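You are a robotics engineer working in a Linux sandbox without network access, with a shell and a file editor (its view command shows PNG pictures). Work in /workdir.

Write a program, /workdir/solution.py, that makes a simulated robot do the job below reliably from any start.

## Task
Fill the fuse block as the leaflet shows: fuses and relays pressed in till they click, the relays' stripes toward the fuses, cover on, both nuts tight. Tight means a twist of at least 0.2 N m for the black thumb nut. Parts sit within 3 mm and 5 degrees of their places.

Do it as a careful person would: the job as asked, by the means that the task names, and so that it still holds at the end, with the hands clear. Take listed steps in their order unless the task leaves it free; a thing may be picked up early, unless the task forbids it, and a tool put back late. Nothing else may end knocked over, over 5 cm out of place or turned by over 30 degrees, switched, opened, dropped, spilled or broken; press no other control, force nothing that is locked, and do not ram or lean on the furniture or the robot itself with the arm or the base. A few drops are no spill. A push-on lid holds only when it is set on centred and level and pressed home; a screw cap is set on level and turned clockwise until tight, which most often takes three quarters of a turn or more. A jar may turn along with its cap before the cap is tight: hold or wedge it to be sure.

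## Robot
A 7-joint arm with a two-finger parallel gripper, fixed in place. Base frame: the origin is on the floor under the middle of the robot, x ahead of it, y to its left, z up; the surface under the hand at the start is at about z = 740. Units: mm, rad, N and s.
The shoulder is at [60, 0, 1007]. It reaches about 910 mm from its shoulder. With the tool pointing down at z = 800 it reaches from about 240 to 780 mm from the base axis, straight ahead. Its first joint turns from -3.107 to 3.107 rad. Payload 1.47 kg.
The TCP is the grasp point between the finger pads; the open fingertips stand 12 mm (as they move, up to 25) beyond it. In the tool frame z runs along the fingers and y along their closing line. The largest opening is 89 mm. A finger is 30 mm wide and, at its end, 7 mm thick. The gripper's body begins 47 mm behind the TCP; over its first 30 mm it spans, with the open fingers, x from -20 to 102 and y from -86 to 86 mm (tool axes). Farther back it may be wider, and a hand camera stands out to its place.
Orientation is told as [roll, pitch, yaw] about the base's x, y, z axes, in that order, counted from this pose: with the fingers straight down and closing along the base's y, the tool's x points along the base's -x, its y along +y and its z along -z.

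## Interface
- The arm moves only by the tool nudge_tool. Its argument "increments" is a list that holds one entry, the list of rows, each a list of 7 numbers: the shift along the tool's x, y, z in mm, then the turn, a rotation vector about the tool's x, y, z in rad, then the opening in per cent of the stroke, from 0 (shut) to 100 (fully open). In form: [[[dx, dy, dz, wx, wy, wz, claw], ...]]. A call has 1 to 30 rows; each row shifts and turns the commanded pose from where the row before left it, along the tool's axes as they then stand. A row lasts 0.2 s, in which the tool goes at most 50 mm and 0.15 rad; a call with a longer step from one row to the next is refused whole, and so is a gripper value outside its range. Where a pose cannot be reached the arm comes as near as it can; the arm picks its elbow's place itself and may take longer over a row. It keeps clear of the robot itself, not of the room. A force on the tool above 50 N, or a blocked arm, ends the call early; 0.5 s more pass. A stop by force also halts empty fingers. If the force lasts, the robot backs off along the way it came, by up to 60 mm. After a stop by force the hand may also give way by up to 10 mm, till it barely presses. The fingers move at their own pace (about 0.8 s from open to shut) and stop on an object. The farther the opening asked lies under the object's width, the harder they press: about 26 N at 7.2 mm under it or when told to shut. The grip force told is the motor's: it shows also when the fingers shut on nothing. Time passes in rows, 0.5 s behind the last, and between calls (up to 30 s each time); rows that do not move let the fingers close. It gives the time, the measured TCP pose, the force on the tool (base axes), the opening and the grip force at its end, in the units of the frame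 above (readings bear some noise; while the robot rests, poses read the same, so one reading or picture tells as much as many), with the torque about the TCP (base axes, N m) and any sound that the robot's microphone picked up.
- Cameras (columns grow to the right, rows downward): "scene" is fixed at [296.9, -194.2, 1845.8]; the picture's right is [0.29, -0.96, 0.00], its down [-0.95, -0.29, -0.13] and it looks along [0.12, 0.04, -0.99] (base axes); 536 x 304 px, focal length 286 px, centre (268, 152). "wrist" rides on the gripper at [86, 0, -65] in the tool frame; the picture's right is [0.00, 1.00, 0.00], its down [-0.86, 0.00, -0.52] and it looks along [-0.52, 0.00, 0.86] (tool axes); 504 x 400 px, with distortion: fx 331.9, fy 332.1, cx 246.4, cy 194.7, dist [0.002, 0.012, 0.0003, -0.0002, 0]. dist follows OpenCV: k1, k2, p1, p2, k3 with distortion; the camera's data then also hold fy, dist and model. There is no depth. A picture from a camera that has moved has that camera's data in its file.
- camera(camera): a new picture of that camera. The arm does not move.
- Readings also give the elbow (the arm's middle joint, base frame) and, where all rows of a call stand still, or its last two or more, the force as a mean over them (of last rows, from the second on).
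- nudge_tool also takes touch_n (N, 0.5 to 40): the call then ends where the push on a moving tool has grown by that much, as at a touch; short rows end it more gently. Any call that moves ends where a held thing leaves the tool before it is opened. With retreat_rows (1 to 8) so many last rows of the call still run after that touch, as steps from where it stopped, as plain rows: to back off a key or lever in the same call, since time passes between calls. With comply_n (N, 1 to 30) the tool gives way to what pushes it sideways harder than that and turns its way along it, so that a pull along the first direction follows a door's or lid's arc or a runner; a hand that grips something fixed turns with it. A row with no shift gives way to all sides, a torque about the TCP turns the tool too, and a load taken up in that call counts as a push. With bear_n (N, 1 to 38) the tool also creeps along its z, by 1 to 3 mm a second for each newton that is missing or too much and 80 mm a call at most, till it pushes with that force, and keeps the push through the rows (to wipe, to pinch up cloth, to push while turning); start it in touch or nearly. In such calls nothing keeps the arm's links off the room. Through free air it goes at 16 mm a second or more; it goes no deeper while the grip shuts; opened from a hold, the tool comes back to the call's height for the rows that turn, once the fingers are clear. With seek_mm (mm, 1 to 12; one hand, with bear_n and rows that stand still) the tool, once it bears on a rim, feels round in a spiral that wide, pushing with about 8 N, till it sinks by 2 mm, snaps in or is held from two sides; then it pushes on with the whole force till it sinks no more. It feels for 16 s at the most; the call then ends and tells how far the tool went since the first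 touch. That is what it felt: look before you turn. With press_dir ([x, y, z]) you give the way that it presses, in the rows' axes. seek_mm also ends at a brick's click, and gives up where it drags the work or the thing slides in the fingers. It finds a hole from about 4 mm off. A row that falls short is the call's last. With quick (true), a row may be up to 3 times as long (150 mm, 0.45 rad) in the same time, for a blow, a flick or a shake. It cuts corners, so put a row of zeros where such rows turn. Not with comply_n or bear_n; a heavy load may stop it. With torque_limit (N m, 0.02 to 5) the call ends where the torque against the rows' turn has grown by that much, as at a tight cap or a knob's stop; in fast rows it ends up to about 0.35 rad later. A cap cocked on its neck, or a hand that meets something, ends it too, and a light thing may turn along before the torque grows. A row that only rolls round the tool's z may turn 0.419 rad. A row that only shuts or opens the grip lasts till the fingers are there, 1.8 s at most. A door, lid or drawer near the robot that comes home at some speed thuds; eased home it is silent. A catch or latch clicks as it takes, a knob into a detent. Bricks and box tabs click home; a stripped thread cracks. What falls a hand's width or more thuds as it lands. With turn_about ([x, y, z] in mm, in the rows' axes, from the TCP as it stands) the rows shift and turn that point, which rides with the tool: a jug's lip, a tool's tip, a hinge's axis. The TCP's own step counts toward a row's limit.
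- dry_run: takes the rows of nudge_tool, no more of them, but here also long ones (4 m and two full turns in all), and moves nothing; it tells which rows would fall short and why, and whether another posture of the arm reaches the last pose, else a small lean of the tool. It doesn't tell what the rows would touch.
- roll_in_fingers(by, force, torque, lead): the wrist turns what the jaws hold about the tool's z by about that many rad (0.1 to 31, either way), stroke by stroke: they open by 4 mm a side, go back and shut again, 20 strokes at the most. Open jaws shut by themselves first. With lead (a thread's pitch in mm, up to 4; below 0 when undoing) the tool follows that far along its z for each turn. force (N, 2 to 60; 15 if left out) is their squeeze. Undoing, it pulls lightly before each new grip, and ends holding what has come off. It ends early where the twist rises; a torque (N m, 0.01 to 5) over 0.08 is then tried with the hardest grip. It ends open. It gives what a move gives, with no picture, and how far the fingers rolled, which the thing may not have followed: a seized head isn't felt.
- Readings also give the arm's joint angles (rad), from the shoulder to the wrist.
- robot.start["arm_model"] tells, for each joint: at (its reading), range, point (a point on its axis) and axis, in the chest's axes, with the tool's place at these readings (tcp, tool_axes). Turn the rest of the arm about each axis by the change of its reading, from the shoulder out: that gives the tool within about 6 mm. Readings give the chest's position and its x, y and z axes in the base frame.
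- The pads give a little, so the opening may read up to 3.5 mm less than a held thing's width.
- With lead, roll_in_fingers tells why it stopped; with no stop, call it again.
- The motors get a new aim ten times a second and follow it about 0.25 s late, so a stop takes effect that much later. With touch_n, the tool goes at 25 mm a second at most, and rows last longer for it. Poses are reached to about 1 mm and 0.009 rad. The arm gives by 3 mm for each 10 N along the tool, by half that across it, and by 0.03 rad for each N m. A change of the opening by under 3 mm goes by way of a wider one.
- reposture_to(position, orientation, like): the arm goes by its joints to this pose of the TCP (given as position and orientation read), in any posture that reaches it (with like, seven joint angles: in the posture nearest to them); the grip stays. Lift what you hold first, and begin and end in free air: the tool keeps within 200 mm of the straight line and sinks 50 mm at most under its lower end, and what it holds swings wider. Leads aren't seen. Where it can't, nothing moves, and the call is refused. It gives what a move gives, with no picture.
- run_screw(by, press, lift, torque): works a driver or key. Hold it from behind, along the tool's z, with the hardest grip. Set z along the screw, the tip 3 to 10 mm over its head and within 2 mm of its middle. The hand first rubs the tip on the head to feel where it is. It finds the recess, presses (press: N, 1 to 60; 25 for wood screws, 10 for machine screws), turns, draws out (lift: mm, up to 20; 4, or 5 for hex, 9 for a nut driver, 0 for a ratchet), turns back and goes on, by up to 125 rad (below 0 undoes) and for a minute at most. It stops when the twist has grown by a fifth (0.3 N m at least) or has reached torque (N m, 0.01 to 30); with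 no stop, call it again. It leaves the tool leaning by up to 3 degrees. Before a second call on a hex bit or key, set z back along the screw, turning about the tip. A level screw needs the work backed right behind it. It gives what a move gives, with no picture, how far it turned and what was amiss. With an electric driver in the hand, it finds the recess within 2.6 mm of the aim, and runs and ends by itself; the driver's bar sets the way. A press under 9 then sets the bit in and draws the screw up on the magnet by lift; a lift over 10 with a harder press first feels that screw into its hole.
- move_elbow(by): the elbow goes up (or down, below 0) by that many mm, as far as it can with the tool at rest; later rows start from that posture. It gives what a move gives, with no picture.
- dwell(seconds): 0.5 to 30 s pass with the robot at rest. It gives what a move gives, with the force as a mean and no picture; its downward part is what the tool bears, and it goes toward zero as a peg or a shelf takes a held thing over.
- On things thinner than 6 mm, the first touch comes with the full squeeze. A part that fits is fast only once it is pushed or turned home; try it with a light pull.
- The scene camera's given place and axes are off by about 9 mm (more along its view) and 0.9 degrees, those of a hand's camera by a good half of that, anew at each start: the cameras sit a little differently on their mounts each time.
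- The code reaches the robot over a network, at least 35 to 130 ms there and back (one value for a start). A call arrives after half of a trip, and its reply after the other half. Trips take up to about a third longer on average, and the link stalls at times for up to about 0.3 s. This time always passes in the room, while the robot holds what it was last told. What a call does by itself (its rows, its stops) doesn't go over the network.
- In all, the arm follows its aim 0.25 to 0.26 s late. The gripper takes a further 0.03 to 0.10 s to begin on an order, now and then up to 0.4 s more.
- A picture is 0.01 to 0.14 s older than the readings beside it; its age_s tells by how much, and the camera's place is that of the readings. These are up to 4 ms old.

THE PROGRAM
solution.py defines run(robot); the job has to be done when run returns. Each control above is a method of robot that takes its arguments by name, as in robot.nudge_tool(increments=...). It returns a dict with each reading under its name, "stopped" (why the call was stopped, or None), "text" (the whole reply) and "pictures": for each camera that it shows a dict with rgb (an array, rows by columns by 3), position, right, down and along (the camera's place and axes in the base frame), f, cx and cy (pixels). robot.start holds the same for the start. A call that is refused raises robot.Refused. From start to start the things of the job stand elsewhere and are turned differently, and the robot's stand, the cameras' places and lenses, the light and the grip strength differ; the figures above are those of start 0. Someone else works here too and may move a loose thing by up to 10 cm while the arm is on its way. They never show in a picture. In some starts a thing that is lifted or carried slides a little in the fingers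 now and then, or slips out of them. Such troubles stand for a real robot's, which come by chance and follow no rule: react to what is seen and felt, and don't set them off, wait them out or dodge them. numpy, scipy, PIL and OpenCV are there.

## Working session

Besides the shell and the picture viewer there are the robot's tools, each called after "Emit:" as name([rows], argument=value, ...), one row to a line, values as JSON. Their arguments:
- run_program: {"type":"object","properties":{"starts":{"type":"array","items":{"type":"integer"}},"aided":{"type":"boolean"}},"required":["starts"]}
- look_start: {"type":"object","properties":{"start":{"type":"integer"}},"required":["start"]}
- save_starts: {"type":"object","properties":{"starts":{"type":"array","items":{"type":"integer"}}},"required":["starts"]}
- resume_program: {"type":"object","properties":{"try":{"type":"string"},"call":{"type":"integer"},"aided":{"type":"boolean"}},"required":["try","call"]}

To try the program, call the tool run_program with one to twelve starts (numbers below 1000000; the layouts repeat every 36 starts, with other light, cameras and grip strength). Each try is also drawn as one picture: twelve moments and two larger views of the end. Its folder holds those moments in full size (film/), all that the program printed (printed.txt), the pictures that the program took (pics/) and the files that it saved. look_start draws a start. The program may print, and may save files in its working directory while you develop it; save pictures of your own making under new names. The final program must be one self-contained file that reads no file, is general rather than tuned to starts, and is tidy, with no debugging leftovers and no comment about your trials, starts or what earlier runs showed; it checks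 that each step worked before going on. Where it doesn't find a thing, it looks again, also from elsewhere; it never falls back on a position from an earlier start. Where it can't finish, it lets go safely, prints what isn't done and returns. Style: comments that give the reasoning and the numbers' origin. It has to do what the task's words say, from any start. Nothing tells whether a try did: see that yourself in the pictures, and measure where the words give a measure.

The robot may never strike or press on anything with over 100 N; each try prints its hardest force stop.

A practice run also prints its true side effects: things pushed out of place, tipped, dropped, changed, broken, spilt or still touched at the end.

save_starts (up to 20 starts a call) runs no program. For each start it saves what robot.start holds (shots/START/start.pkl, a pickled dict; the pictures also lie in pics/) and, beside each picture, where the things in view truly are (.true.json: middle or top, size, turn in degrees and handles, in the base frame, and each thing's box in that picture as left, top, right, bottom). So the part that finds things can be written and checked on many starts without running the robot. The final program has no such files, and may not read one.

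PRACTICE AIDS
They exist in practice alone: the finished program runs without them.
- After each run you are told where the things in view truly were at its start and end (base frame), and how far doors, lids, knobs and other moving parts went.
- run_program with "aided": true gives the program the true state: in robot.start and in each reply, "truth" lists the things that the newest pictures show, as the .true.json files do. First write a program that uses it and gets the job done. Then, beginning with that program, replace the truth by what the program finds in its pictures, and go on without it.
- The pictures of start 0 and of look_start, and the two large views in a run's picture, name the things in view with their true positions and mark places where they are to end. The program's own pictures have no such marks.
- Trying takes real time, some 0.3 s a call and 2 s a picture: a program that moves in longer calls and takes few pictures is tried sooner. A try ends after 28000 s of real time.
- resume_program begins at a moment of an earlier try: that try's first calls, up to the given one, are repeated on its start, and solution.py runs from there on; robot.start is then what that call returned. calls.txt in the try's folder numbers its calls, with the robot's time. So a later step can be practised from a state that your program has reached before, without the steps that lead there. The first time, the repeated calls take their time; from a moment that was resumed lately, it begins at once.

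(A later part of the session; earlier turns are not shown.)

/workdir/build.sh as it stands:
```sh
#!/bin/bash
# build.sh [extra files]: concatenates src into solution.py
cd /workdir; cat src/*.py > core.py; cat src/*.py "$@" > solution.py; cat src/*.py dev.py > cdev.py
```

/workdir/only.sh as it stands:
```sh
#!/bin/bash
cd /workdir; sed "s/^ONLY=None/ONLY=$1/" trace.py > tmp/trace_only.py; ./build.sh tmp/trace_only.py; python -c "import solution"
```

```bash
cd /workdir && cat src/80_job.py src/54_find.py
```

```text
# ---------------------------------------------------------------- the job

# The leaflet's order: name, shape, paint and which of the places for that shape.
STEPS = ([(f"relay K{k + 1}", RELAY, paint, k) for k, paint in enumerate(RELAY_PAINTS)]
         + [(f"fuse F{k + 1}", FUSE, paint, k) for k, paint in enumerate(FUSE_PAINTS)]
         + [("the cover", COVER, "grey", 0), ("the first nut", NUT, "black", 0), ("the second nut", NUT, "black", 1)])


class Job:
    def __init__(self, robot):
        self.arm = Arm(robot)
        self.bench = Bench(self.arm.kin.shoulder)
        self.pilot = Pilot(self.arm, self.bench)
        self.planner = Planner(self.pilot, self.bench)
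        self.handler = Handler(self.pilot, self.planner)
        self.done = {}  # the thing fitted in each step
        self.surveys = 0

    def overview(self, way, lean):
        """A picture from high above the bench, on a bearing from the shoulder."""
        tool = Pose(self.arm.kin.shoulder + 390 * heading(way) + 140 * EZ,
                    rot((way + np.pi) * EZ) @ rot(lean * EY) @ TOOL_DOWN)
        self.pilot.go(tool)
        return self.pilot.picture()

    def find_fixtures(self):
        """Finds the block, the holder and the leaflet, and calibrates the camera on them.
        Returns the close views that it took."""
        bench, views = self.bench, []
        found = {BLOCK: (0, None), HOLDER: (0, None)}

        def search(way, lean):
            views.append(self.overview(way, lean))
            for fixture in found:
                found[fixture] = max(found[fixture], search_fixture(fixture, views[-1], bench.table), key=lambda e: e[0])

        # A whole pattern correlates by 0.65 or more, anything else by 0.5 at most.
        sweep = [(way, lean) for lean in (0.75, 1.0, 0.5) for way in (-0.2, 0.5, -0.9, 1.2, -1.5)]
        while sweep and found[BLOCK][0] < 0.55:
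            search(*sweep.pop(0))
        if found[BLOCK][0] < 0.45:
            raise Trouble("the fuse block was not found")
        way = bearing(found[BLOCK][1].p - self.arm.kin.shoulder)
        for side in (0.35, -0.35):
            search(way + side, 0.95)
        while sweep and found[HOLDER][0] < 0.62:
            search(*sweep.pop(0))
        if found[HOLDER][0] < 0.45:
            raise Trouble("the parts holder was not found")
        bench.fixtures = {fixture: pose for fixture, (_, pose) in found.items()}
        block = bench.fixtures[BLOCK]
        bench.furniture = find_leaflet(views, block, bench.table, mat_tint(views, block, bench.table))[1]
        close = []
        for pose in bench.fixtures.values():
            own = []
            for distance, slant in ((260, 0.55), (230, 0.55), (260, 0.8), (230, 0.55), (260, 0.3)):
                own.append(self.pilot.look(pose.p + EZ, distance, slant, own, spin=2.5))
            close += own
        bench.mount, bench.fixtures, bench.table, miss = calibrate(close, bench.fixtures)
        if miss > 0.5:
            raise Trouble("the pictures of the block do not agree")
        bench.palette = Palette(block_grey(close, bench.fixtures[BLOCK]))
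        return close

    def survey(self, views=()):
        """Maps the mat round the block from two rows of views; each new survey looks from other places."""
        bench, views, slant = self.bench, list(views), (0.0, 0.55, 0.3)[self.surveys % 3]
        block, self.surveys = bench.fixtures[BLOCK], self.surveys + 1
        for x, ys in ((-170, (-440, -220, 0, 220, 400)), (90, (400, 220, 0, -220, -440))):
            for y in ys:
                with contextlib.suppress(Trouble):  # a corner of the mat may be out of reach
                    views.append(self.pilot.look(block((x, y, 5 - BLOCK.height)), 340, slant, views[-1:] if slant else ()))
        finder, area = Finder(views, bench), (block((-60, -50, 0)), (290, 580))
        finder.update(*area)
        bench.bare = finder.bare(*area)

    def search(self, point):
        """Looks round a place, as far as a thing may have been moved or have bounced."""
        views = []
        for slant in (0.0, 0.55, 0.55, 0.3):
            views.append(self.pilot.look(point, 300, slant, views))
        Finder(views, self.bench).update(point, (150, 150))

    def measure(self, thing):
        """The thing as two or more close views show it now, or None."""
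        views, point = [], thing.pose.p
        for slant in (0.55, 0.55, 0.3, 0.8):
            views.append(self.pilot.look(point, 270 if thing.shape is COVER else 190, slant, views))
            if len(views) > 1:
                finder = Finder(views, self.bench)
                backing, shown = finder.judge(thing)
                fresh = [new for new in finder.update(point, (60, 60), thing) if new.kind == thing.kind]
                if fresh:
                    return min(fresh, key=lambda new: np.linalg.norm(new.pose.p - point))
                if shown > 1.5 and backing < 0:
                    return None

    def find(self, kind, near):
        """A loose thing of a kind, freshly measured: the one nearest to a place."""
        for attempt in range(5):
            known = sorted(self.bench.loose(kind), key=lambda thing: np.linalg.norm(thing.pose.p - near))
            if known and (thing := self.measure(known[0])):
                return thing
            if known and attempt < 2:
                self.search(known[0].pose.p)
            else:
                self.survey()

    def fit(self, step):
        """Takes a thing through as many moves as it needs; after any trouble it looks again."""
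        name, shape, paint, number = step
        block, troubles = self.bench.fixtures[BLOCK], 0
        near = block.p
        for _ in range(24):
            try:
                thing = self.find((shape, paint), near)
                if thing is None:
                    break
                move = self.planner.plan(thing, places_of(shape, number, block))
                if move is None:
                    raise Trouble(f"no way to take the {thing}")
                try:
                    self.handler.perform(move)
                finally:
                    near = thing.pose.p
                if thing.fitted:
                    self.done[step] = thing
                    return
            except Trouble as trouble:
                print(f"{name}: {trouble}")
                self.handler.recover()
                troubles += 1
                if troubles > 9:
                    break
        raise Trouble(f"{name} could not be fitted")

    def work(self):
        self.survey(self.find_fixtures())
        for step in STEPS:
            self.fit(step)


def run(robot):
    job = Job(robot)
    try:
        job.work()
    except Trouble as trouble:
        print(f"Stopped: {trouble}.")
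    with contextlib.suppress(Trouble):
        job.handler.recover()
        job.overview(bearing(job.arm.pose.p - job.arm.kin.shoulder), 0.3)
    left = [step[0] for step in STEPS if step not in job.done]
    print("Not done: " + ", ".join(left) if left else "All parts clicked, the cover is on and both nuts are tight.")
# ---------------------------------------------------------------- finding the loose things

CUBE_TURNS = Rotation.create_group("O").as_matrix()  # the 24 ways to lay a box


def support(shape, paint, p, R, clues):
    """How well each of many poses fits the colours: their sum, in which a view that shows
    the whole body in its paint counts about 1, and the number of views that show the body."""
    marks = [(paint, shape.core, 1.0), *shape.marks]
    points = np.concatenate([mark[1] for mark in marks]) @ R.transpose(0, 2, 1) + p[:, None]
    cuts = np.cumsum([len(mark[1]) for mark in marks])[:-1]
    faces = 2 / shape.half / (1 / shape.half).sum()  # the faces' areas against the mean silhouette
    total, shown = np.zeros(len(p)), np.zeros(len(p))
    for clue in clues:
        bins, seen = (np.split(a, cuts, axis=1) for a in clue.read(points))
        eye = ((clue.view.eye - p)[:, None] @ R)[:, 0]
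        odds = clue.odds[paint][bins[0]]
        for (tone, places, weight), own, free in zip(shape.marks, bins[1:], seen[1:]):
            odds = np.maximum(odds, 0.6 * clue.odds[tone][bins[0]] - 0.3)  # a mark may be in front of the body
            enter, leave = shape.body.passage(0, places, eye[:, None] - places)
            # Seen against the body, a mark only counts as far as it differs from the paint.
            telling = clue.odds[tone][own] - (enter < leave) * np.maximum(clue.odds[paint][own], 0)
            total += weight * (np.maximum(telling, -1) * (free & ((enter > leave) | (leave < 0)))).mean(1)
        # Of two poses that stay inside the paint, the one that covers more of it is the likelier.
        total += (odds * seen[0]).mean(1) * (1 if shape.turned else np.abs(unit(eye)) @ faces)
        shown += seen[0].mean(1)
    return total, shown


def merit(shape, paint, p, R, clues, ground):
    """The support, bearing in mind that nothing reaches into the `ground` or floats above it.
    Legs may stand in slots."""
    core, corners = (points @ R.transpose(0, 2, 1) + p[:, None] for points in (shape.core, shape.corners))
    buried = (core[..., 2] < ground.under(core)).mean(1)
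    sunk = np.maximum(ground.z.min() - corners[..., 2].min(1), 0)
    floating = np.clip((corners[..., 2] - ground.under(corners)).min(1), 0, 12)
    return support(shape, paint, p, R, clues)[0] - len(clues) * (buried + 0.04 * sunk + 0.004 * floating)


def best_pose(shape, paint, near, clues, ground, level, random):
    """A random search for the pose of most merit, `level` on the ground or anyhow. Each way
    to lie first finds its own place; then the better ones breed, by ever smaller steps."""
    turns = CUBE_TURNS if shape in (FUSE, RELAY) else np.eye(3)[None]
    count = 144 if level else 480
    R = turns[np.arange(count) % len(turns)]
    R = rot(np.outer(np.linspace(0, np.pi, count), EZ) + (not level) * random.normal(0, 0.3, (count, 3))) @ R
    p, merits = np.tile(near, (count, 1)), np.full(count, -np.inf)
    new_p, new_R = p.copy(), R.copy()
    for step, spread in enumerate(np.geomspace(6, 0.4, 20 if level else 30)):
        if level:
            new_p[:, 2] = ground.under(new_p) + 1 - (shape.corners @ new_R[:, 2].T).min(0)
        new = merit(shape, paint, new_p, new_R, clues, ground)
        better = new > merits
        p[better], R[better], merits[better] = new_p[better], new_R[better], new[better]
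        if step > 6:
            order = np.argsort(-merits)
            best, worst = order[random.integers(0, int(count * spread / 12) + 2, count // 3)], order[-(count // 3):]
            p[worst], R[worst], merits[worst] = p[best], R[best], merits[best]
        shifts, twists = random.normal(0, spread, (2, count, 3)) * (random.random((2, count, 1)) < 0.75)
        new_p = p + 0.7 * shifts
        new_R = rot(1.3 * twists * (EZ if level else 1) / np.abs(shape.corners).max()) @ R
        if step > 6:
            new_R[::4] = new_R[::4] @ turns[random.integers(0, len(turns), count // 4)]
    return Pose(p[merits.argmax()], R[merits.argmax()])


def fit_edges(shape, pose, sights, slack, reaches=(2.5, 1.5, 1.0)):
    """Moves a shape till its edges lie on the pictures' edges. sights: views, each with a test of which
    points it shows; slack: how far each coordinate may plausibly go (mm, in the outer axes; turns at
    20 mm); reaches: how far to look for an edge (mm). Returns the pose and the share of edges met."""
    def placed(x):
        return pose.nudged(x * slack / (1, 1, 1, 20, 20, 20))

    def misses(x, marks):
        at = placed(x)
        return np.concatenate([((view.project(at(points)) - pixels) * normals).sum(1) * weights
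                               for view, points, pixels, normals, weights in marks] + [0.5 * x])

    x = np.zeros(6)
    for reach in reaches:
        at, marks, count = placed(x), [], 0
        for view, shows in sights:
            points, tangents, outward, weights = shape.outline(at.inv()(view.eye))
            scale = view.focal[0] / np.linalg.norm(view.eye - at.p)
            pixels, normals, strength = view.find_edges(at(points), tangents @ at.R.T, outward @ at.R.T,
                                                        max(1.5, reach * scale))
            shown = shows(at(points))
            good = shown & (strength > 7)
            count += shown.sum()
            marks.append((view, points[good], pixels[good], normals[good], weights[good]))
        fit = least_squares(misses, x, args=(marks,), loss="cauchy", f_scale=0.5, xtol=1e-4, ftol=1e-4)
        x = fit.x
    return placed(x), (np.abs(fit.fun[:-6]) < 0.9).sum() / max(count, 1)


def levelled(R):
    """The nearest way to lie with one axis plumb, and the angle to it."""
    k = np.abs(R[2]).argmax()
    turn = np.cross(R[:, k] * np.sign(R[2, k]), EZ)
    return rot(unit(turn) * np.arcsin(np.linalg.norm(turn))) @ R, np.arcsin(np.linalg.norm(turn))


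class Finder:
    """Reads a few views together, and brings the bench's list of things up to date."""

    def __init__(self, views, bench):
        self.bench, self.random = bench, np.random.default_rng(len(views))
        self.clues = [Clues(view, bench) for view in views]
        self.ground = Relief(bench.fixed().grown(-1), bench.table - 1, bench.fixtures[BLOCK].p, 450, 1)

    def facing(self, point):
        """The views that show a place, nearest first."""
        around = point + grid((-10, 10), (-10, 10), (0, 8))
        clues = [clue for clue in self.clues if clue.read(around)[1].mean() > 0.2]
        return sorted(clues, key=lambda clue: np.linalg.norm(clue.view.eye - point))[:7]

    def judge(self, thing):
        """The mean support that a thing has, and from how many views."""
        total, shown = support(thing.shape, thing.paint, *stacked([thing.pose]), self.facing(thing.pose.p))
        return total[0] / max(shown[0], 0.1), shown[0]

    def sharpen(self, thing, clues):
        """Fits a thing to the edges. It is taken to lie level if that fits about as well."""
        shape, table = thing.shape, self.bench.table
        sights = [(clue.view, lambda points, clue=clue: clue.read(points)[1]) for clue in clues]
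        lean = 3.0 * (shape in (FUSE, RELAY))
        thing.pose, thing.grade = fit_edges(shape, thing.pose, sights, np.array([2, 2, 2, lean, lean, 3]))
        R, angle = levelled(thing.pose.R)
        height = thing.pose.p[2] + (shape.corners @ R[2]).min() - table
        resting = abs(height) < 1.5
        alone = resting and self.bench.obstacles().distance(thing.pose(shape.corners)).min() > 8  # nothing to lean on
        if angle < 0.12 + 0.1 * alone:
            pose, grade = fit_edges(shape, Pose(thing.pose.p - resting * height * EZ, R), sights,
                                    np.array([2, 2, 0 if resting else 2, 0, 0, 3]), (1.0,))
            if grade > thing.grade - 0.05 - 0.2 * alone or angle < 0.04:
                thing.pose, thing.grade = pose, grade
        if lean:  # the edges alone don't tell which way round it is
            R = thing.pose.R @ CUBE_TURNS[np.abs(np.abs(CUBE_TURNS) @ shape.half - shape.half).max(1) < 1]
            thing.pose.R = R[merit(shape, thing.paint, np.tile(thing.pose.p, (len(R), 1)), R, clues, self.ground).argmax()]

    def explain(self, shape, paint, near, tries, guess=None):
        """The thing of this kind that fits best at a place, or None. True fits meet
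        0.7 or more of the edges, false ones 0.6 at most or they lack the colour."""
        clues, found = self.facing(near), []
        for attempt in range(-(guess is not None), tries if shape in (FUSE, RELAY) else 1):
            if len(clues) < 2:
                break
            thing = Thing(shape, paint, guess if attempt < 0 else best_pose(
                shape, paint, near, clues, self.ground, attempt == 0, self.random))
            if self.judge(thing)[0] < 0.25:
                if attempt > 0:
                    break
                continue
            self.sharpen(thing, clues)
            backing, shown = self.judge(thing)
            if thing.grade > 0.55 and backing > 0.3 and thing.grade + 0.5 * backing > 0.95 and shown > 1.3 + 0.4 * (len(self.clues) > 4):
                found.append((thing.grade + 0.5 * backing, thing))
                if thing.grade > 0.78:
                    break
        return max(found, key=lambda entry: entry[0], default=(0, None))[1]

    def votes(self, cells, tones):
        """For each tone, how far the views agree on it at each cell."""
        sums, count = np.zeros((len(tones),) + cells.shape[:-1]), 0
        for clue in self.clues:
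            bins, seen = clue.read(cells)
            count = count + seen
            for tone, total in zip(tones, sums):
                total[seen] += clue.odds[tone][bins[seen]]
        return np.where(count > 1, sums / (count + 0.3), -0.3)

    def seeds(self, cells):
        """For each paint, the middles of small patches of it, best first."""
        seeds, paints = {}, {paint for _, paint in KIT}
        for paint, vote in zip(paints, self.votes(cells, paints)):
            near, wide = gaussian_filter(vote, (1, 1, 0)), gaussian_filter(vote, (6, 6, 0))
            score = near - 0.7 * wide
            peak = (near > 0.1) & (near > wide + 0.4) & (score == maximum_filter(score, (7, 7, 9)))
            seeds[paint] = cells[peak][np.argsort(-score[peak])]
        return seeds

    def bare(self, middle, reach):
        """The places with plain mat for 40 mm all round."""
        cells = self.bench.cells(middle, reach, [0], 8.0)[:, :, 0]
        mat = self.votes(cells, ["mat"])[0] > 0.4
        return cells[distance_transform_edt(np.pad(mat, 1))[1:-1, 1:-1] >= 5]

    def claim(self, thing):
        for clue in self.clues:
            clue.set_aside(thing.boxes.grown(0.7))

    def update(self, middle, reach, focus=None):
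        """Forgets the things that are no longer where they were, fits the one in `focus` anew and
        searches a rectangle of the table for others. Returns the things that were placed now."""
        bench, fresh = self.bench, []
        for thing in [thing for thing in bench.things if thing is not focus]:
            backing, shown = (1, 0) if thing.fitted else self.judge(thing)
            if shown > 0.8 and backing < 0.15:
                bench.things.remove(thing)
            else:
                self.claim(thing)

        def add(thing):
            if thing:
                fresh.append(thing)
                bench.things.append(thing)
                self.claim(thing)

        if focus:
            bench.things = [thing for thing in bench.things if thing is not focus]
            add(self.explain(*focus.kind, focus.pose.p, 4, focus.pose))
        cells = bench.cells(middle, reach, (5, 14, 25, 37, 50))
        seeds = self.seeds(cells)
        for kind, count in KIT.items():  # large things first, so that no small one is seen in them
            for seed in seeds[kind[1]]:
                short = len(bench.loose(kind, fitted=True)) < count
                if self.votes(seed + grid((-3, 3), (-3, 3), [0]), [kind[1]]).mean() > 0:
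                    add(self.explain(*kind, seed, 4 if short else 1))
            # One too many: the one that was not seen now has been moved here.
            for thing in sorted(bench.loose(kind), key=lambda thing: thing.grade if thing in fresh else 0.75):
                if len(bench.loose(kind, fitted=True)) > count:
                    bench.things.remove(thing)
        return [thing for thing in fresh if thing in bench.things]
```

```bash
cd /workdir && cat src/40_see.py src/50_fix.py src/52_paint.py
```

```text
# ---------------------------------------------------------------- pictures

class View:
    """A picture of the hand camera with the pose it was taken from; `frame` carries the base frame to the one in use."""

    def __init__(self, picture, frame, tool, gap, mount):
        self.focal = np.array([picture["f"], picture.get("fy", picture["f"])])
        self.centre = np.array([picture["cx"], picture["cy"]])
        lens = np.r_[np.c_[np.diag(self.focal), self.centre], [EZ]]
        maps = cv2.initUndistortRectifyMap(lens, np.array(picture.get("dist", np.zeros(5)), float), None, lens,
                                           picture["rgb"].shape[1::-1], cv2.CV_32FC1)
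        self.rgb = cv2.remap(picture["rgb"], *maps, cv2.INTER_CUBIC, borderMode=cv2.BORDER_REPLICATE)
        axes = np.transpose([picture["right"], picture["down"], picture["along"]])
        self.told = frame @ Pose(picture["position"], Rotation.from_matrix(axes).as_matrix())
        self.fingers = finger_boxes(gap).at(frame @ tool)
        self.remount(mount)

    def remount(self, mount):
        """mount: the camera's true pose in the frame that the robot tells."""
        self.camera = self.told @ mount
        self.eye = self.camera.p

    def image(self):
        return self.rgb.astype(np.float32)

    @property
    def light(self):
        return np.log(self.image.mean(2) + 12)

    @property
    def tint(self):
        """Red and blue against green: shade hardly alters them."""
        logs = np.log(self.image + 12)
        return logs[..., ::2] - logs[..., 1:2]

    def clear(self):
        """1 where neither the picture's border nor a finger is in the way."""
        layer = 1 - self.cover(self.fingers.grown(1.5))
        layer[:3] = layer[-3:] = layer[:, :3] = layer[:, -3:] = 0
        return layer

    def locate(self, points):
        """The points' pixels and their depths."""
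        v = (points - self.eye) @ self.camera.R
        return v[..., :2] / np.maximum(v[..., 2:], 1.0) * self.focal + self.centre, v[..., 2]

    def project(self, points):
        return self.locate(points)[0]

    def rays(self, pixels):
        return (pixels - self.centre) / self.focal @ self.camera.R[:, :2].T + self.camera.R[:, 2]

    def on_plane(self, pixel, z):
        """Where the ray through a pixel meets the level z."""
        ray = self.rays(pixel)
        return self.eye + ray * (z - self.eye[2]) / min(ray[2], -1e-3)

    def depth_of(self, boxes):
        """A layer with the depth of the nearest box, infinite where there is none."""
        layer = np.full(self.rgb.shape[:2], np.inf, np.float32)
        for k in range(len(boxes)):
            rows, columns = np.nonzero(self.cover(boxes[[k]]))
            enter, _ = boxes.passage(k, self.eye, self.rays(np.c_[columns, rows]))
            layer[rows, columns] = np.minimum(layer[rows, columns], enter)
        return layer

    def from_above(self, layer, frame, half, cell=1.0):
        """The layer as laid on the plane of `frame`, rows along its x and columns along
        its y, and which of those cells the picture shows."""
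        x, y = np.meshgrid(*[np.arange(-(h // cell), h // cell + 1) * cell for h in half], indexing="ij")
        pixels = self.project(frame(np.stack([x, y, 0 * x], -1)))
        return self.sample(layer, pixels), self.sample(self.clear, pixels) > 0.99

    def cover(self, boxes):
        """A layer that is 1 where the boxes appear."""
        layer = np.zeros(self.rgb.shape[:2], np.float32)
        for pixels, depths in zip(*self.locate(boxes.corners())):
            if depths.max() > 20:
                hull = cv2.convexHull(np.rint(8 * np.clip(pixels, -3e4, 3e4)).astype(np.int32))
                cv2.fillConvexPoly(layer, hull, 1.0, cv2.LINE_8, 3)
        return layer

    def framed(self, pixels, border=3):
        size = np.array(self.rgb.shape[1::-1])
        return ((pixels > border) & (pixels < size - 1 - border)).all(-1)

    @staticmethod
    def sample(layer, pixels):
        """Bilinear values of a picture layer at pixels of any shape."""
        flat_pixels = pixels.reshape(-1, 2).astype(np.float32)
        count = len(flat_pixels)
        padded = np.zeros((count // 1000 + 1, 1000, 2), np.float32)  # remap takes no long rows
        padded.reshape(-1, 2)[:count] = flat_pixels
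        values = cv2.remap(layer, padded, None, cv2.INTER_LINEAR, borderMode=cv2.BORDER_REPLICATE)
        return values.reshape((-1,) + layer.shape[2:])[:count].reshape(pixels.shape[:-1] + layer.shape[2:])

    def find_edges(self, points, tangents, outward, reach, layer=None):
        """Looks up to `reach` pixels to either side of model edges for the picture's
        own. With a layer, for the place where that falls going outward; else for the
        sharpest change of colour. Returns edge pixels, their normals and strengths."""
        at = self.project(points)
        along = unit(self.project(points + 0.5 * tangents) - at)
        normal = along[:, ::-1] * (1, -1)
        normal *= np.where(((self.project(points + 0.5 * outward) - at) * normal).sum(1) < 0, -1, 1)[:, None]
        steps = np.arange(-reach - 1.5, reach + 1.6, 0.5)
        line = at[:, None] + steps[:, None] * normal[:, None]
        profile = sum(self.sample(self.image if layer is None else layer, line + s * along[:, None])
                      for s in (-1.2, 0, 1.2)) / 3
        slope = profile[:, :-4] - profile[:, 4:]
        slope = np.linalg.norm(slope, axis=2) if layer is None else np.maximum(slope, 0)
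        steps = steps[2:-2]
        peak = (slope[:, 1:-1] >= slope[:, :-2]) & (slope[:, 1:-1] > slope[:, 2:])
        liking = slope[:, 1:-1] * peak * np.exp(-0.7 * (steps[1:-1] / reach) ** 2)
        k, rows = liking.argmax(1) + 1, np.arange(len(at))
        a, b, c = slope[rows, k - 1], slope[rows, k], slope[rows, k + 1]
        offset = steps[k] + 0.25 * np.clip((a - c) / np.minimum(a - 2 * b + c, -1e-6), -1, 1)
        return at + offset[:, None] * normal, normal, b * (liking.max(1) > 0) * self.framed(at)


def slide_between(first, now, boxes):
    """By how many rows of pixels the thing in the boxes has gone down between two views, if clearly at all.
    Its edges are compared, since its shading changes as the hand turns."""
    def edges(view):
        logs = cv2.GaussianBlur(np.log(view.image + 20), (0, 0), 0.8)
        return np.sqrt(np.linalg.norm(cv2.Sobel(logs, cv2.CV_32F, 0, 1), axis=2))

    rows, columns = np.nonzero(cv2.dilate(first.cover(boxes), np.ones((5, 1), np.uint8)) * first.clear)
    before, after = edges(first)[rows, columns], edges(now)
    scores = {shift: np.corrcoef(before, after[np.clip(rows + shift, 0, len(after) - 1), columns])[0, 1]
              for shift in range(-30, 31)}
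    best = max(scores, key=scores.get)
    return best if abs(best) > 2 and scores[best] > max(0.35, scores[0] + 0.08) else 0


def correlation(patch, template):
    """Normalised correlation; the floor under the spread keeps blank areas from matching."""
    even = np.full(template.shape, 1 / template.size, np.float32)
    mean, square, product = (cv2.matchTemplate(a, b, cv2.TM_CCORR) for a, b in (
        (patch, even), (patch ** 2, even), (patch, even * (template - template.mean()) / template.std())))
    return product / np.sqrt(np.abs(square - mean ** 2) + 0.02 ** 2)


def match(patch, template, frame, cell, turns, halves=False):
    """Where a template fits best in a patch from View.from_above: (correlation, pose).
    With `halves` the worse half counts, so that one row of openings alone is no match."""
    patch, template = (patch - np.median(patch)).astype(np.float32), template.astype(np.float32)
    middle, half = (np.array(patch.shape) - 1) / 2, np.array(template.shape) // 2
    found = []
    for turn in turns:
        warp = cv2.getRotationMatrix2D(middle[::-1].tolist(), -np.degrees(turn), 1)
        turned = cv2.warpAffine(patch, warp, patch.shape[::-1], borderMode=cv2.BORDER_REPLICATE)
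        if halves:
            cut = half[0]
            score = np.minimum(correlation(turned[:-cut - 1], template[:cut]), correlation(turned[cut:], template[cut:]))
        else:
            score = correlation(turned, template)
        at = np.unravel_index(score.argmax(), score.shape)
        found.append((score[at], frame @ flat(0, 0, 0, turn) @ Pose((*((at + half - middle) * cell), 0))))
    return max(found, key=lambda entry: entry[0])


# ---------------------------------------------------------------- finding the block and the holder

def match_fixture(fixture, view, frame, reach, turns, cell):
    patch, seen = view.from_above(view.light, frame, np.add(reach, fixture.half), cell)
    if seen.mean() < 0.1:
        return 0.0, frame
    patch = np.where(seen, patch, np.median(patch[seen]))
    # Opening wipes out the white lettering, closing then fills the openings in:
    # the difference keeps them alone, free of grain and shade.
    letters, widest = (np.ones((2 * int(size / cell / 2) + 1,) * 2, np.uint8)
                       for size in (6, fixture.openings[:, 2:4].min(1).max() + 8))
    face = cv2.morphologyEx(cv2.morphologyEx(patch, cv2.MORPH_OPEN, letters), cv2.MORPH_CLOSE, widest)
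    return match(np.clip(patch - face, -0.8, 0), fixture.template(cell), frame, cell, turns, halves=True)


def search_fixture(fixture, view, table):
    """Looks for a fixture anywhere in an overview, turned any way."""
    z = table + fixture.height
    frame = Pose(view.on_plane(view.centre, z))
    _, pose = match_fixture(fixture, view, frame, 420 - np.array(fixture.half), np.radians(np.arange(0, 360, 3)), 2.5)
    return match_fixture(fixture, view, pose, 30, np.radians(np.arange(-3, 3.1, 0.5)), 1.5)


def calibrate(views, poses):
    """Solves for the camera's seat on the hand together with the fixtures' poses: with
    the wrong seat, views from different sides disagree. Returns the seat, the poses,
    the table's height and the median miss in pixels."""
    fixtures = list(poses)

    def unpack(x):
        mount = Pose(x[:3], rot(x[3:6] / 300))
        for view in views:
            view.remount(mount)
        return mount, {f: flat(*(poses[f].p + [*x[7 + 3 * k:9 + 3 * k], x[6]]),
                               bearing(poses[f].R[:, 0]) + x[9 + 3 * k] / 100) for k, f in enumerate(fixtures)}

    def misses(x, marks):
        placed = unpack(x)[1]
        return np.concatenate([((view.project(placed[f](points)) - pixels) * normals).sum(1)
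                               for view, f, points, pixels, normals in marks] + [x / 20])

    x = np.zeros(7 + 3 * len(fixtures))
    for reach in (None, 2.5, 1.5):  # first the whole pattern, then each rim by itself
        marks = []
        for (f, pose), view in itertools.product(unpack(x)[1].items(), views):
            points, tangents, inward = f.rims()
            shown = view.sample(view.clear, view.project(pose(points))) > 0.99
            if reach is None and shown.mean() > 0.7:
                score, matched = match_fixture(f, view, pose, 18, np.radians(np.arange(-3, 3.1, 0.5)), 1.0)
                if score > 0.45:
                    some = points[shown][::8]
                    marks += [(view, f, some, view.project(matched(some)), way) for way in np.eye(2)]
            elif reach and shown.any():
                pixels, normals, strength = view.find_edges(pose(points), tangents @ pose.R.T, inward @ pose.R.T,
                                                            reach, view.image.mean(2))
                good = shown & (strength > 10)
                marks.append((view, f, points[good], pixels[good], normals[good]))
        fit = least_squares(misses, x, args=(marks,), loss="cauchy", f_scale=0.5 if reach else 2.0)
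        x = fit.x
    mount, placed = unpack(x)
    return mount, placed, placed[BLOCK].p[2] - BLOCK.height, np.median(np.abs(fit.fun))


def mat_tint(views, block, table):
    """The mat's colour: it is most of what lies round the block."""
    patches = [view.from_above(view.tint, Pose([*block.p[:2], table]), (300, 300), 6) for view in views]
    return np.median(np.concatenate([patch[seen] for patch, seen in patches]), 0)


def find_leaflet(views, block, table, mat):
    """The leaflet's A-frame (420 wide, 193 deep, 265 high) and the wall that it stands
    before, as boxes. It is found by its front foot: bright card with mat on three sides."""
    frame = Pose([*block((200, 0, 0))[:2], table], block.R)
    total, count = 0.0, 0.0
    for view in views:
        card = np.clip(2 * np.linalg.norm(view.tint - mat, axis=2) / np.linalg.norm(mat) - 0.5, 0, 1)
        patch, seen = view.from_above((card * (view.light > np.median(view.light))).astype(np.float32), frame, (220, 520), 2)
        total, count = total + patch * seen, count + seen
    template = np.zeros((25, 241), np.float32)
    template[12:, 15:-15] = 1
    score, foot = match(total / np.maximum(count, 1), template, frame, 2, np.radians(np.arange(-30, 31)))
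    slope = np.arctan2(193 / 2, 265)
    card = Boxes([(50, 0, 132)], [(4, 213, 142)], rot(slope * EY)[None])
    return score, (card + Boxes.spanning((96, 200, -213, 213, 0, 268), (230, 330, -900, 900, 0, 1200))).at(foot)


def block_grey(views, block):
    """The colour of the block's top in this light; the margins beside the pockets are bare."""
    points = block([(x, y, 0) for x in (-47, 47) for y in range(-100, 101, 10)])
    seen = [view.sample(view.image, view.project(points))[view.sample(view.clear, view.project(points)) > 0.99]
            for view in views]
    return np.median(np.concatenate(seen), 0)


# ---------------------------------------------------------------- colours

# Each surface in shade, in plain light, lit by the mat and in glare, with the block's top as (100, 100, 100).
TONES = {
    "green": [(13, 38, 23), (48, 114, 63), (52, 82, 62), (115, 152, 115)],
    "yellow": [(75, 62, 10), (200, 162, 22), (82, 82, 55), (190, 172, 110)],
    "red": [(60, 17, 15), (162, 42, 35), (65, 48, 46), (168, 100, 92)],
    "orange": [(75, 36, 16), (198, 92, 28), (75, 58, 47), (192, 128, 95)],
    "blue": [(10, 21, 35), (38, 72, 135), (48, 64, 82), (100, 114, 155)],
    "black": [(9, 12, 12), (26, 26, 25), (40, 48, 47), (94, 92, 90)],
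    "white": [(70, 76, 70), (105, 108, 98), (178, 173, 159), (224, 222, 207)],
    "grey": [(36, 41, 41), (55, 56, 55), (108, 107, 108)],
    "brass": [(120, 95, 40), (205, 160, 55), (235, 225, 150), (225, 222, 200)],
    "metal": [(40, 43, 40), (155, 152, 142), (245, 243, 233)],
    "mat": [(44, 60, 56), (70, 96, 91), (86, 116, 111), (114, 140, 133)],
    "wood": [(62, 52, 36), (150, 115, 70), (175, 142, 100)],
    "housing": [(9, 11, 11), (22, 25, 25), (50, 54, 53), (115, 115, 115)],
    "clamp": [(25, 35, 44), (57, 70, 85), (108, 112, 118)],
}
PAINTS = ("green", "yellow", "red", "orange", "blue", "black", "white")


class Palette:
    """Tells how much a pixel's colour speaks for a paint, from -1 to 1."""

    BINS = (64, 64, 28)

    def __init__(self, grey):
        self.gain = (100 / grey).astype(np.float32)
        often = {name: self.spread(tones) for name, tones in TONES.items()}
        # On the holder, a part's sides are lit by the wood and mirror some of it.
        wood = np.array(TONES["wood"][1])
        warmed = often | {name: self.spread([*TONES[name], wood * (0.17 + 0.002 * np.array(TONES[name][1]))])
                          for name in PAINTS}
        # What else a pixel may show depends on what stands behind: mat, block or holder.
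        grounds = [0.5 * often["mat"], 0.2 * often["mat"] + often["housing"] + often["metal"] + 0.3 * often["clamp"],
                   0.2 * often["mat"] + often["wood"]]
        loose = 0.1 * sum(often[name] for name in PAINTS)
        self.odds = {name: np.concatenate([(own[name] - ground - loose - 1e-6) / (own[name] + ground + loose + 3e-6)
                                           for own, ground in zip((often, often, warmed), grounds)])
                     for name in TONES}
        self.odds["mat"] = np.tile(2 * often["mat"] / (often["mat"] + loose + 1e-5) - 1, 3)

    def spread(self, tones):
        """How often mixtures of the tones fall into each bin."""
        random = np.random.default_rng(0)
        mixed = random.dirichlet([0.4] * len(tones), 40000) @ np.array(tones) * random.lognormal(0, 0.1, (40000, 1))
        counts = np.bincount(self.bins(mixed), minlength=np.prod(self.BINS)).reshape(self.BINS)
        return gaussian_filter(counts / 40000, (0.9, 0.9, 0.6)).ravel().astype(np.float32)

    def bins(self, rgb):
        """Two axes of colour, scaled by the strongest channel, and one of brightness."""
        r, g, b = np.moveaxis(rgb, -1, 0)
        scale = 40 / (np.maximum(np.maximum(r, g), b) + 10)
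        axes = (r - (g + b) / 2) * scale + 30, 0.866 * (g - b) * scale + 30, 8 * np.log((r + g + b + 30) / 30)
        return np.ravel_multi_index([axis.astype(int) for axis in axes], self.BINS, mode="clip")


class Clues:
    """A view read for loose things, given what is known to be there."""

    def __init__(self, view, bench):
        self.view, self.odds = view, bench.palette.odds
        block, holder = (view.depth_of(f.boxes.at(pose).grown(0.7)) for f, pose in bench.fixtures.items())
        ground = np.where(holder < block, 2, block < np.inf)
        colours = cv2.GaussianBlur(view.image, (0, 0), 0.6) * bench.palette.gain
        self.bins = (bench.palette.bins(colours) + ground * np.prod(Palette.BINS)).astype(np.int32)
        self.depth = np.minimum(block, holder)
        self.open = view.clear > 0.5
        self.set_aside(bench.furniture[:2].grown(3))  # the leaflet shows pictures of the parts

    def set_aside(self, boxes):
        self.open &= self.view.cover(boxes) == 0

    def read(self, points):
        """The colour bins at the points, and which of the points are in plain sight."""
        pixels, depth = self.view.locate(points)
        rows, columns = (np.clip(pixels[..., k] + 0.5, 0, self.bins.shape[1 - k] - 1).astype(int) for k in (1, 0))
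        return self.bins[rows, columns], self.open[rows, columns] & (depth < self.depth[rows, columns] + 1)
```

```bash
cd /workdir && cat trace.py tr.py tmp/pl2.py; ls runs
```

```text
# ---- tracing (development only)
import pickle, time, traceback
np.set_printoptions(suppress=True,precision=1,linewidth=200)
ONLY=None
_run=run
def tilt(T): return int(round(np.degrees(np.arccos(np.clip(-T.R[2,2],-1,1)))*(1 if T.R[2,0]>-.01 else -1)))
def run(robot):
    out=open('trace.txt','w'); t0=time.time(); PICS=[]; EV=[]; S={'job':None,'tag':'','truth':None}
    def log(*a): print('%4.0f'%(time.time()-t0),*a,file=out,flush=True)
    def state(b): return dict(table=b.table,mount=(b.mount.p,b.mount.R),fix=[(p.p,p.R) for p in b.fixtures.values()],fur=(b.furniture.c,b.furniture.h,b.furniture.R),
        things=[(t.shape.name,t.paint,t.pose.p,t.pose.R,t.fitted) for t in b.things],gain=b.palette.gain if b.palette else None,n=len(PICS))
    def wrap(cls,name,before=None,after=None):
        f=getattr(cls,name)
        def g(self,*a,**k):
            if before: before(self,*a,**k)
            r=f(self,*a,**k)
            if after: after(self,r,*a,**k)
            return r
        setattr(cls,name,g)
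    cam=robot.camera
    def camera(**k):
        d=cam(**k); a=S['job'].arm; P=dict(d['pictures']['wrist']); S['truth']=d.get('truth')
        P['rgb']=cv2.imencode('.jpg',P['rgb'],[cv2.IMWRITE_JPEG_QUALITY,97,cv2.IMWRITE_JPEG_SAMPLING_FACTOR,cv2.IMWRITE_JPEG_SAMPLING_FACTOR_444])[1]
        PICS.append((S['tag'],a.pose.p,a.pose.R,a.gap,P,d.get('truth'))); return d
    robot.camera=camera
    wrap(Job,'__init__',after=lambda s,r,*a: S.update(job=s))
    def tag(t): return lambda s,*a,**k: S.update(tag=t)
    def inv(s):
        have=collections.Counter(t.kind for t in s.bench.things); return {f'{k[1]} {k[0].name}':have[k]-n for k,n in KIT.items() if have[k]!=n} or ''
    wrap(Job,'survey',tag('survey'),lambda s,r,*a: (log('survey',inv(s)),EV.append(('survey',state(s.bench),s.bench.bare))))
    wrap(Job,'search',tag('search'),lambda s,r,p: log('search',p,inv(s)))
    def fit0(s,step):
        log('==',step[0],'t=%.0f'%s.arm.reply['t'])
    wrap(Job,'fit',fit0)
    def meas0(s,th): S.update(tag='measure',n=len(PICS)); EV.append(('measure',state(s.bench),(th.shape.name,th.paint,th.pose.p,th.pose.R)))
    wrap(Job,'measure',meas0,lambda s,r,th: log(' measure #%d+%d'%(S['n'],len(PICS)-S['n']),th,*((r.pose.p,'d',r.pose.p-th.pose.p,'zax %.2f g%.2f'%(r.pose.R[2,2],r.grade)) if r else ('LOST',th.pose.p)),inv(s)))
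    def plan1(s,mv,th,*a):
        EV.append(('plan',state(s.bench),(th.shape.name,th.paint,th.pose.p,th.pose.R)))
        if not mv: return log(' plan NONE')
        if not hasattr(mv,'grips'): return log(' plan other')
        g=mv.grips; log(' plan %s w%.0f%s%s %d>%d A%d c%.1f'%(mv.purpose,g.width,'' if g.firm else ' rough',' tight' if g.opening<g.width+5 else '',tilt(mv.tool),tilt(mv.end),g.area(*stacked([mv.tool]))[0],mv.cost),mv.goal.p)
    wrap(Planner,'plan',after=plan1)
    def judged(s,r,th):
        if len(s.clues)==1: S['hover']='hover %.2f/%.2f'%r
    wrap(Finder,'judge',after=judged)
    def intool(s):
        if not S['truth']: return ''
        t=min(S['truth'],key=lambda t:np.linalg.norm(np.array(t['centre'])-s.arm.pose((0,0,25)))); c=s.move.thing.shape.corners
        return 'true-held',s.arm.pose.inv()(np.array(t['centre'])+(.5,.9,.6))-s.held((c.min(0)+c.max(0))/2),'tilt',t['tilt']
    def pick1(s,r,mv):
        log('  pick #%d'%(len(PICS)-1),S.get('hover'),'e',s.arm.pose.p-mv.tool.p,'gap',s.arm.gap,*(intool(s) if mv.grips.firm else ()))
        EV.append(('sight',len(PICS)-1,s.move.thing.shape.name,s.move.thing.paint,(s.held.p,s.held.R),None,0,1))
    wrap(Handler,'pick',tag('pick'),pick1)
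    def hold1(s,r):
        if s.first_sight: log('  hold #%d'%(len(PICS)-1),'SLID %s'%(s.held.p-S['held'].p) if s.held is not S['held'] else '',*intool(s))
    wrap(Handler,'check_hold',lambda s: S.update(held=s.held),hold1)
    def ref(h,pose): S['ref']=pose
    wrap(Handler,'feed',lambda s,home: S.update(ref=lambda: home@s.held.inv(),tag='feed'))
    wrap(Handler,'set_down',lambda s,goal: S.update(ref=lambda: goal@s.held.inv(),tag='down'))
    wrap(Handler,'press',lambda s,th: S.update(ref=lambda: Pose(th.pose(th.shape.half*EZ)+tip_length(0)*EZ)))
    wrap(Handler,'pick',lambda s,mv: S.update(ref=lambda: mv.tool))
    def moved(s,r,*a,**k):
        st=str(s.reply['stopped'] or '')
        if 'bear_n' in k or k.get('touch_n') and (not r or k['pace']<4):
            log('   ','seek' if 'bear_n' in k else 'touch%.0f'%k['touch_n'],s.pose.p-S['ref']().p,'' if not r else 'free',s.reply.get('heard') or '',st[17:60] if 'bear_n' in k else '' if 'as much as' in st or r else 'CUT '+(st[:100] or s.reply['text'][-300:]))
        elif not r: log('    CUT',st[:150] or s.reply['text'][-200:])
        elif s.reply.get('heard'): log('    heard',s.reply['heard'])
    wrap(Arm,'move',after=moved)
    def noted(s,r,reply):
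        if 'fingers rolled' in reply: log('    roll',reply['fingers rolled'],reply['stopped'],s.pose.p-S['ref']().p,reply.get('heard') or '')
        elif S.get('swing') and (reply['stopped'] or reply.get('heard')): log('    SWING',reply['stopped'],reply.get('heard'))
    wrap(Arm,'note',after=noted)
    wrap(Arm,'swing',lambda s,q: S.update(swing=1),lambda s,r,q: S.update(swing=0))
    def tr0(s,*a): S.update(swing=0); log('  TROUBLE',*a)
    Trouble.__init__=tr0
    wrap(Handler,'recover',lambda s: log('  recover gap',s.arm.gap,s.arm.pose.p))
    if ONLY is not None: STEPS[:]=[STEPS[k] for k in ONLY]
    try: _run(robot)
    except Exception: log(traceback.format_exc()); raise
    finally:
        log('end t=%.0f pics %d'%(S['job'].arm.reply['t'],len(PICS))); EV.append(('end',state(S['job'].bench)))
        pickle.dump((PICS,EV),open('trace.pkl','wb')); pickle.dump({k:v for k,v in robot.start.items() if k!='pictures'},open('start.pkl','wb'))
# reading traces
import os, pickle, numpy as np, cv2
from cdev import *
SH={s.name:s for s in (FUSE,RELAY,NUT,COVER)}
class Tr:
    def __init__(s,run):
        s.P,s.E=pickle.load(open(f'/workdir/runs/{run}/trace.pkl','rb')); s.k=int(run.split('start')[1].split('_')[0]); s.mount=Pose(*s.E[-1][1]['mount'])
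        f=f'/workdir/runs/{run}/start.pkl'; s.start=pickle.load(open(f if os.path.exists(f) else f'/workdir/shots/{s.k%36}/start.pkl','rb'))
    def view(s,i,in_hand=False):
        tag,p,R,gap,P,_=s.P[i]; P=dict(P); P['rgb']=cv2.imdecode(P['rgb'],1); T=Pose(p,R)
        return View(P,T.inv() if in_hand else Pose(),T,gap,s.mount)
    def bench(s,st):
        b=Bench(Kinematics(s.start).shoulder)
        b.table=st['table']; b.mount=Pose(*st['mount']); b.fixtures={BLOCK:Pose(*st['fix'][0]),HOLDER:Pose(*st['fix'][1])}
        b.furniture=Boxes(*st['fur']); b.palette=Palette(100/st['gain']); b.bare=[e for e in s.E if e[0]=='survey'][0][2]
        for sh,paint,p,R,f in st['things']:
            t=Thing(SH[sh],paint,Pose(p,R)); t.fitted=f; b.things.append(t)
        return b
    def sights(s): return [e for e in s.E if e[0]=='sight']
def sheet(ims,cols,out='/workdir/tmp/a.png'):
    ims=list(ims)+[np.zeros_like(ims[0])]*(-len(ims)%cols)
    cv2.imwrite(out,np.vstack([np.hstack(ims[i:i+cols]) for i in range(0,len(ims),cols)]))
def label(im,t): cv2.putText(im,str(t),(3,14),0,.5,(255,255,255),2); cv2.putText(im,str(t),(3,14),0,.5,(0,0,0),1); return im
import sys,glob; sys.path.insert(0,'/workdir'); sys.path.insert(0,'/workdir/tmp')
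from tr import *
import cdev
from fake import Fake
def tilt(T): return int(round(np.degrees(np.arccos(np.clip(-T.R[2,2],-1,1)))*(1 if T.R[2,0]>-.01 else -1)))
def mid(t):
    c=t.shape.corners; return t.pose((c.min(0)+c.max(0))/2)
def setup(k):
    """k<36: old datasets; else newest traced run of that start"""
    if k<36:
        import pl; return pl.setup(k)+(None,)
    T=Tr(sorted(glob.glob(f'/workdir/runs/*_start{k}'))[0].split('/')[-1]); b=T.bench([e for e in T.E if e[0]=='survey'][0][1])
    f=Fake(k%36,cdev); f.start=dict(T.start); return b,Planner(Pilot(Arm(f),b),b),T
def detect(b,T):
    n=[e for e in T.E if e[0]=='survey'][0][1]['n']; tr={}
    for p in T.P[:n]:
        for t in p[5] or []: tr[(t['name'],*np.round(t['centre'][:2]))]=t
    left=[t for t in tr.values() if t['name'].split()[-1] in('fuse','relay','nut','cover')]; out=[]
    for th in b.things:
        m=[t for t in left if t['name'].endswith(th.shape.name) and (t['name'].startswith(th.paint) or th.shape is COVER) and np.linalg.norm(mid(th)-t['centre'])<8]
        if m:
            left.remove(m[0]); e=mid(th)-m[0]['centre']; a=np.degrees(np.arccos(np.clip(th.pose.R[2,2],-1,1)))
            if abs(a-m[0]['tilt'])>5 or np.abs(e).max()>3: out.append('%s e%s tilt %d/%d'%(th,e.round(1),a,m[0]['tilt']))
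        else: out.append('FALSE %s %s'%(th,mid(th).round()))
    return out+['MISSING %s %s %d'%(t['name'],t['centre'],t['tilt']) for t in left]
def describe(mv):
    if not hasattr(mv,'grips'): return 'push(%d c%.1f)'%(tilt(mv.tool),mv.cost)
    g=mv.grips; return '%s(w%.0f%s%s %d>%d A%d c%.1f)'%(mv.purpose,g.width,'' if g.firm else ' rough',' tight' if g.opening<g.width+5 else '',tilt(mv.tool),tilt(mv.end),g.area(*stacked([mv.tool]))[0],mv.cost)
if __name__=='__main__':
  for k in eval(sys.argv[1]):
    b,P,T=setup(k); print('==',k,*(detect(b,T) if T else ())); total=0
    for name,sh,paint,i in STEPS:
        c=b.loose((sh,paint))
        if not c: continue
        th=min(c,key=lambda t:np.linalg.norm(t.pose.p-b.fixtures[BLOCK].p)); out=[]; d=np.linalg.norm((th.pose.p-b.shoulder)[:2]); worst=0
        for step in range(6):
            mv=P.plan(th,places_of(sh,i,b.fixtures[BLOCK]))
            if not mv: out.append('NONE'); th.pose=places_of(sh,i,b.fixtures[BLOCK])[0]; break
            out.append(('[%s]'%mv.thing if mv.thing is not th else '')+describe(mv)); mv.thing.pose=mv.goal.shifted(-2*EZ*(mv.purpose=='slot')); worst=max(worst,mv.cost)
            if mv.purpose=='place': break
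        th.fitted=True; total+=len(out)
        if len(sys.argv)>2 or 'NONE' in out or len(out)>3 or worst>3.2 or 'push' in str(out): print('  %-12s d%d'%(th,d),*out)
    print('   moves',total)
002_start1
004_start0
005_start0
006_start0
007_start0
008_start0
009_start0
010_start0
011_start0
012_start0
013_start0
014_start0
015_start14
015_start2
015_start35
015_start7
016_start0
016_start2
017_start0
017_start2
018_start0
018_start14
018_start15
018_start16
018_start26
018_start30
018_start34
018_start35
018_start4
018_start7
019_start0
020_start0
021_start37
021_start39
021_start41
021_start42
021_start44
021_start45
021_start46
021_start47
021_start48
021_start49
021_start53
021_start54
```

```bash
cd /workdir && ./only.sh "None"
```

```text
(no output)
```

Emit:
run_program(starts=[39], aided=true)

```text
start 39: the program ran to its end; ended at 1956 s after 1110 calls; force stops 0; side effects: none; picture: runs/022_start39/film.png
truly, at the start (base frame, mm): clear cover middle [548.0, 383.0, 763.0], turned -57.0 degrees; black relay middle [444.0, -19.0, 760.0], turned 137.0 degrees; blue relay middle [708.0, -333.0, 760.0], turned 55.0 degrees; black relay middle [322.0, -185.0, 760.0], turned 139.0 degrees; white relay middle [427.0, -183.0, 760.0], turned 159.0 degrees; green blade fuse middle [381.0, -251.0, 744.0], turned -72.0 degrees; yellow blade fuse middle [583.0, -119.0, 749.0], turned -90.0 degrees; red blade fuse middle [462.0, -341.0, 744.0], turned 64.0 degrees; orange blade fuse middle [451.0, -248.0, 744.0], turned 19.0 degrees; blue blade fuse middle [646.0, -397.0, 744.0], turned 163.0 degrees; yellow blade fuse middle [496.0, -395.0, 744.0], turned 79.0 degrees; orange blade fuse middle [664.0, -192.0, 744.0], turned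 -120.0 degrees; green blade fuse middle [341.0, -77.0, 744.0], turned -180.0 degrees; black thumb nut middle [659.0, -36.0, 747.0], turned -37.0 degrees; black thumb nut middle [442.0, 136.0, 747.0], turned 75.0 degrees
truly, at the end (base frame, mm): clear cover middle [570.0, 29.0, 805.0], turned -90.0 degrees; black relay middle [597.0, 93.0, 782.0], turned -90.0 degrees; blue relay middle [597.0, 51.0, 782.0], turned -90.0 degrees; black relay middle [597.0, 9.0, 782.0], turned -90.0 degrees; white relay middle [597.0, -33.0, 782.0], turned -90.0 degrees; green blade fuse middle [544.0, -40.0, 778.0], turned 90.0 degrees; yellow blade fuse middle [544.0, 80.0, 778.0], turned -90.0 degrees; red blade fuse middle [543.0, 60.0, 778.0], turned -90.0 degrees; orange blade fuse middle [543.0, -20.0, 779.0], turned 90.0 degrees; blue blade fuse middle [544.0, 20.0, 778.0], turned 90.0 degrees; yellow blade fuse middle [544.0, 0.0, 778.0], turned 90.0 degrees; orange blade fuse middle [543.0, 40.0, 778.0], turned 90.0 degrees; green blade fuse middle [543.0, 100.0, 779.0], turned 90.0 degrees; black thumb nut middle [570.0, 126.0, 817.0], turned 136.0 degrees; black thumb nut middle [570.0, -66.0, 817.0], turned 21.0 degrees
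fuse F1: the fingers missed the green fuse
fuse F7: the fuse does not go into the holder
All parts clicked, the cover is on and both nuts are tight.
```

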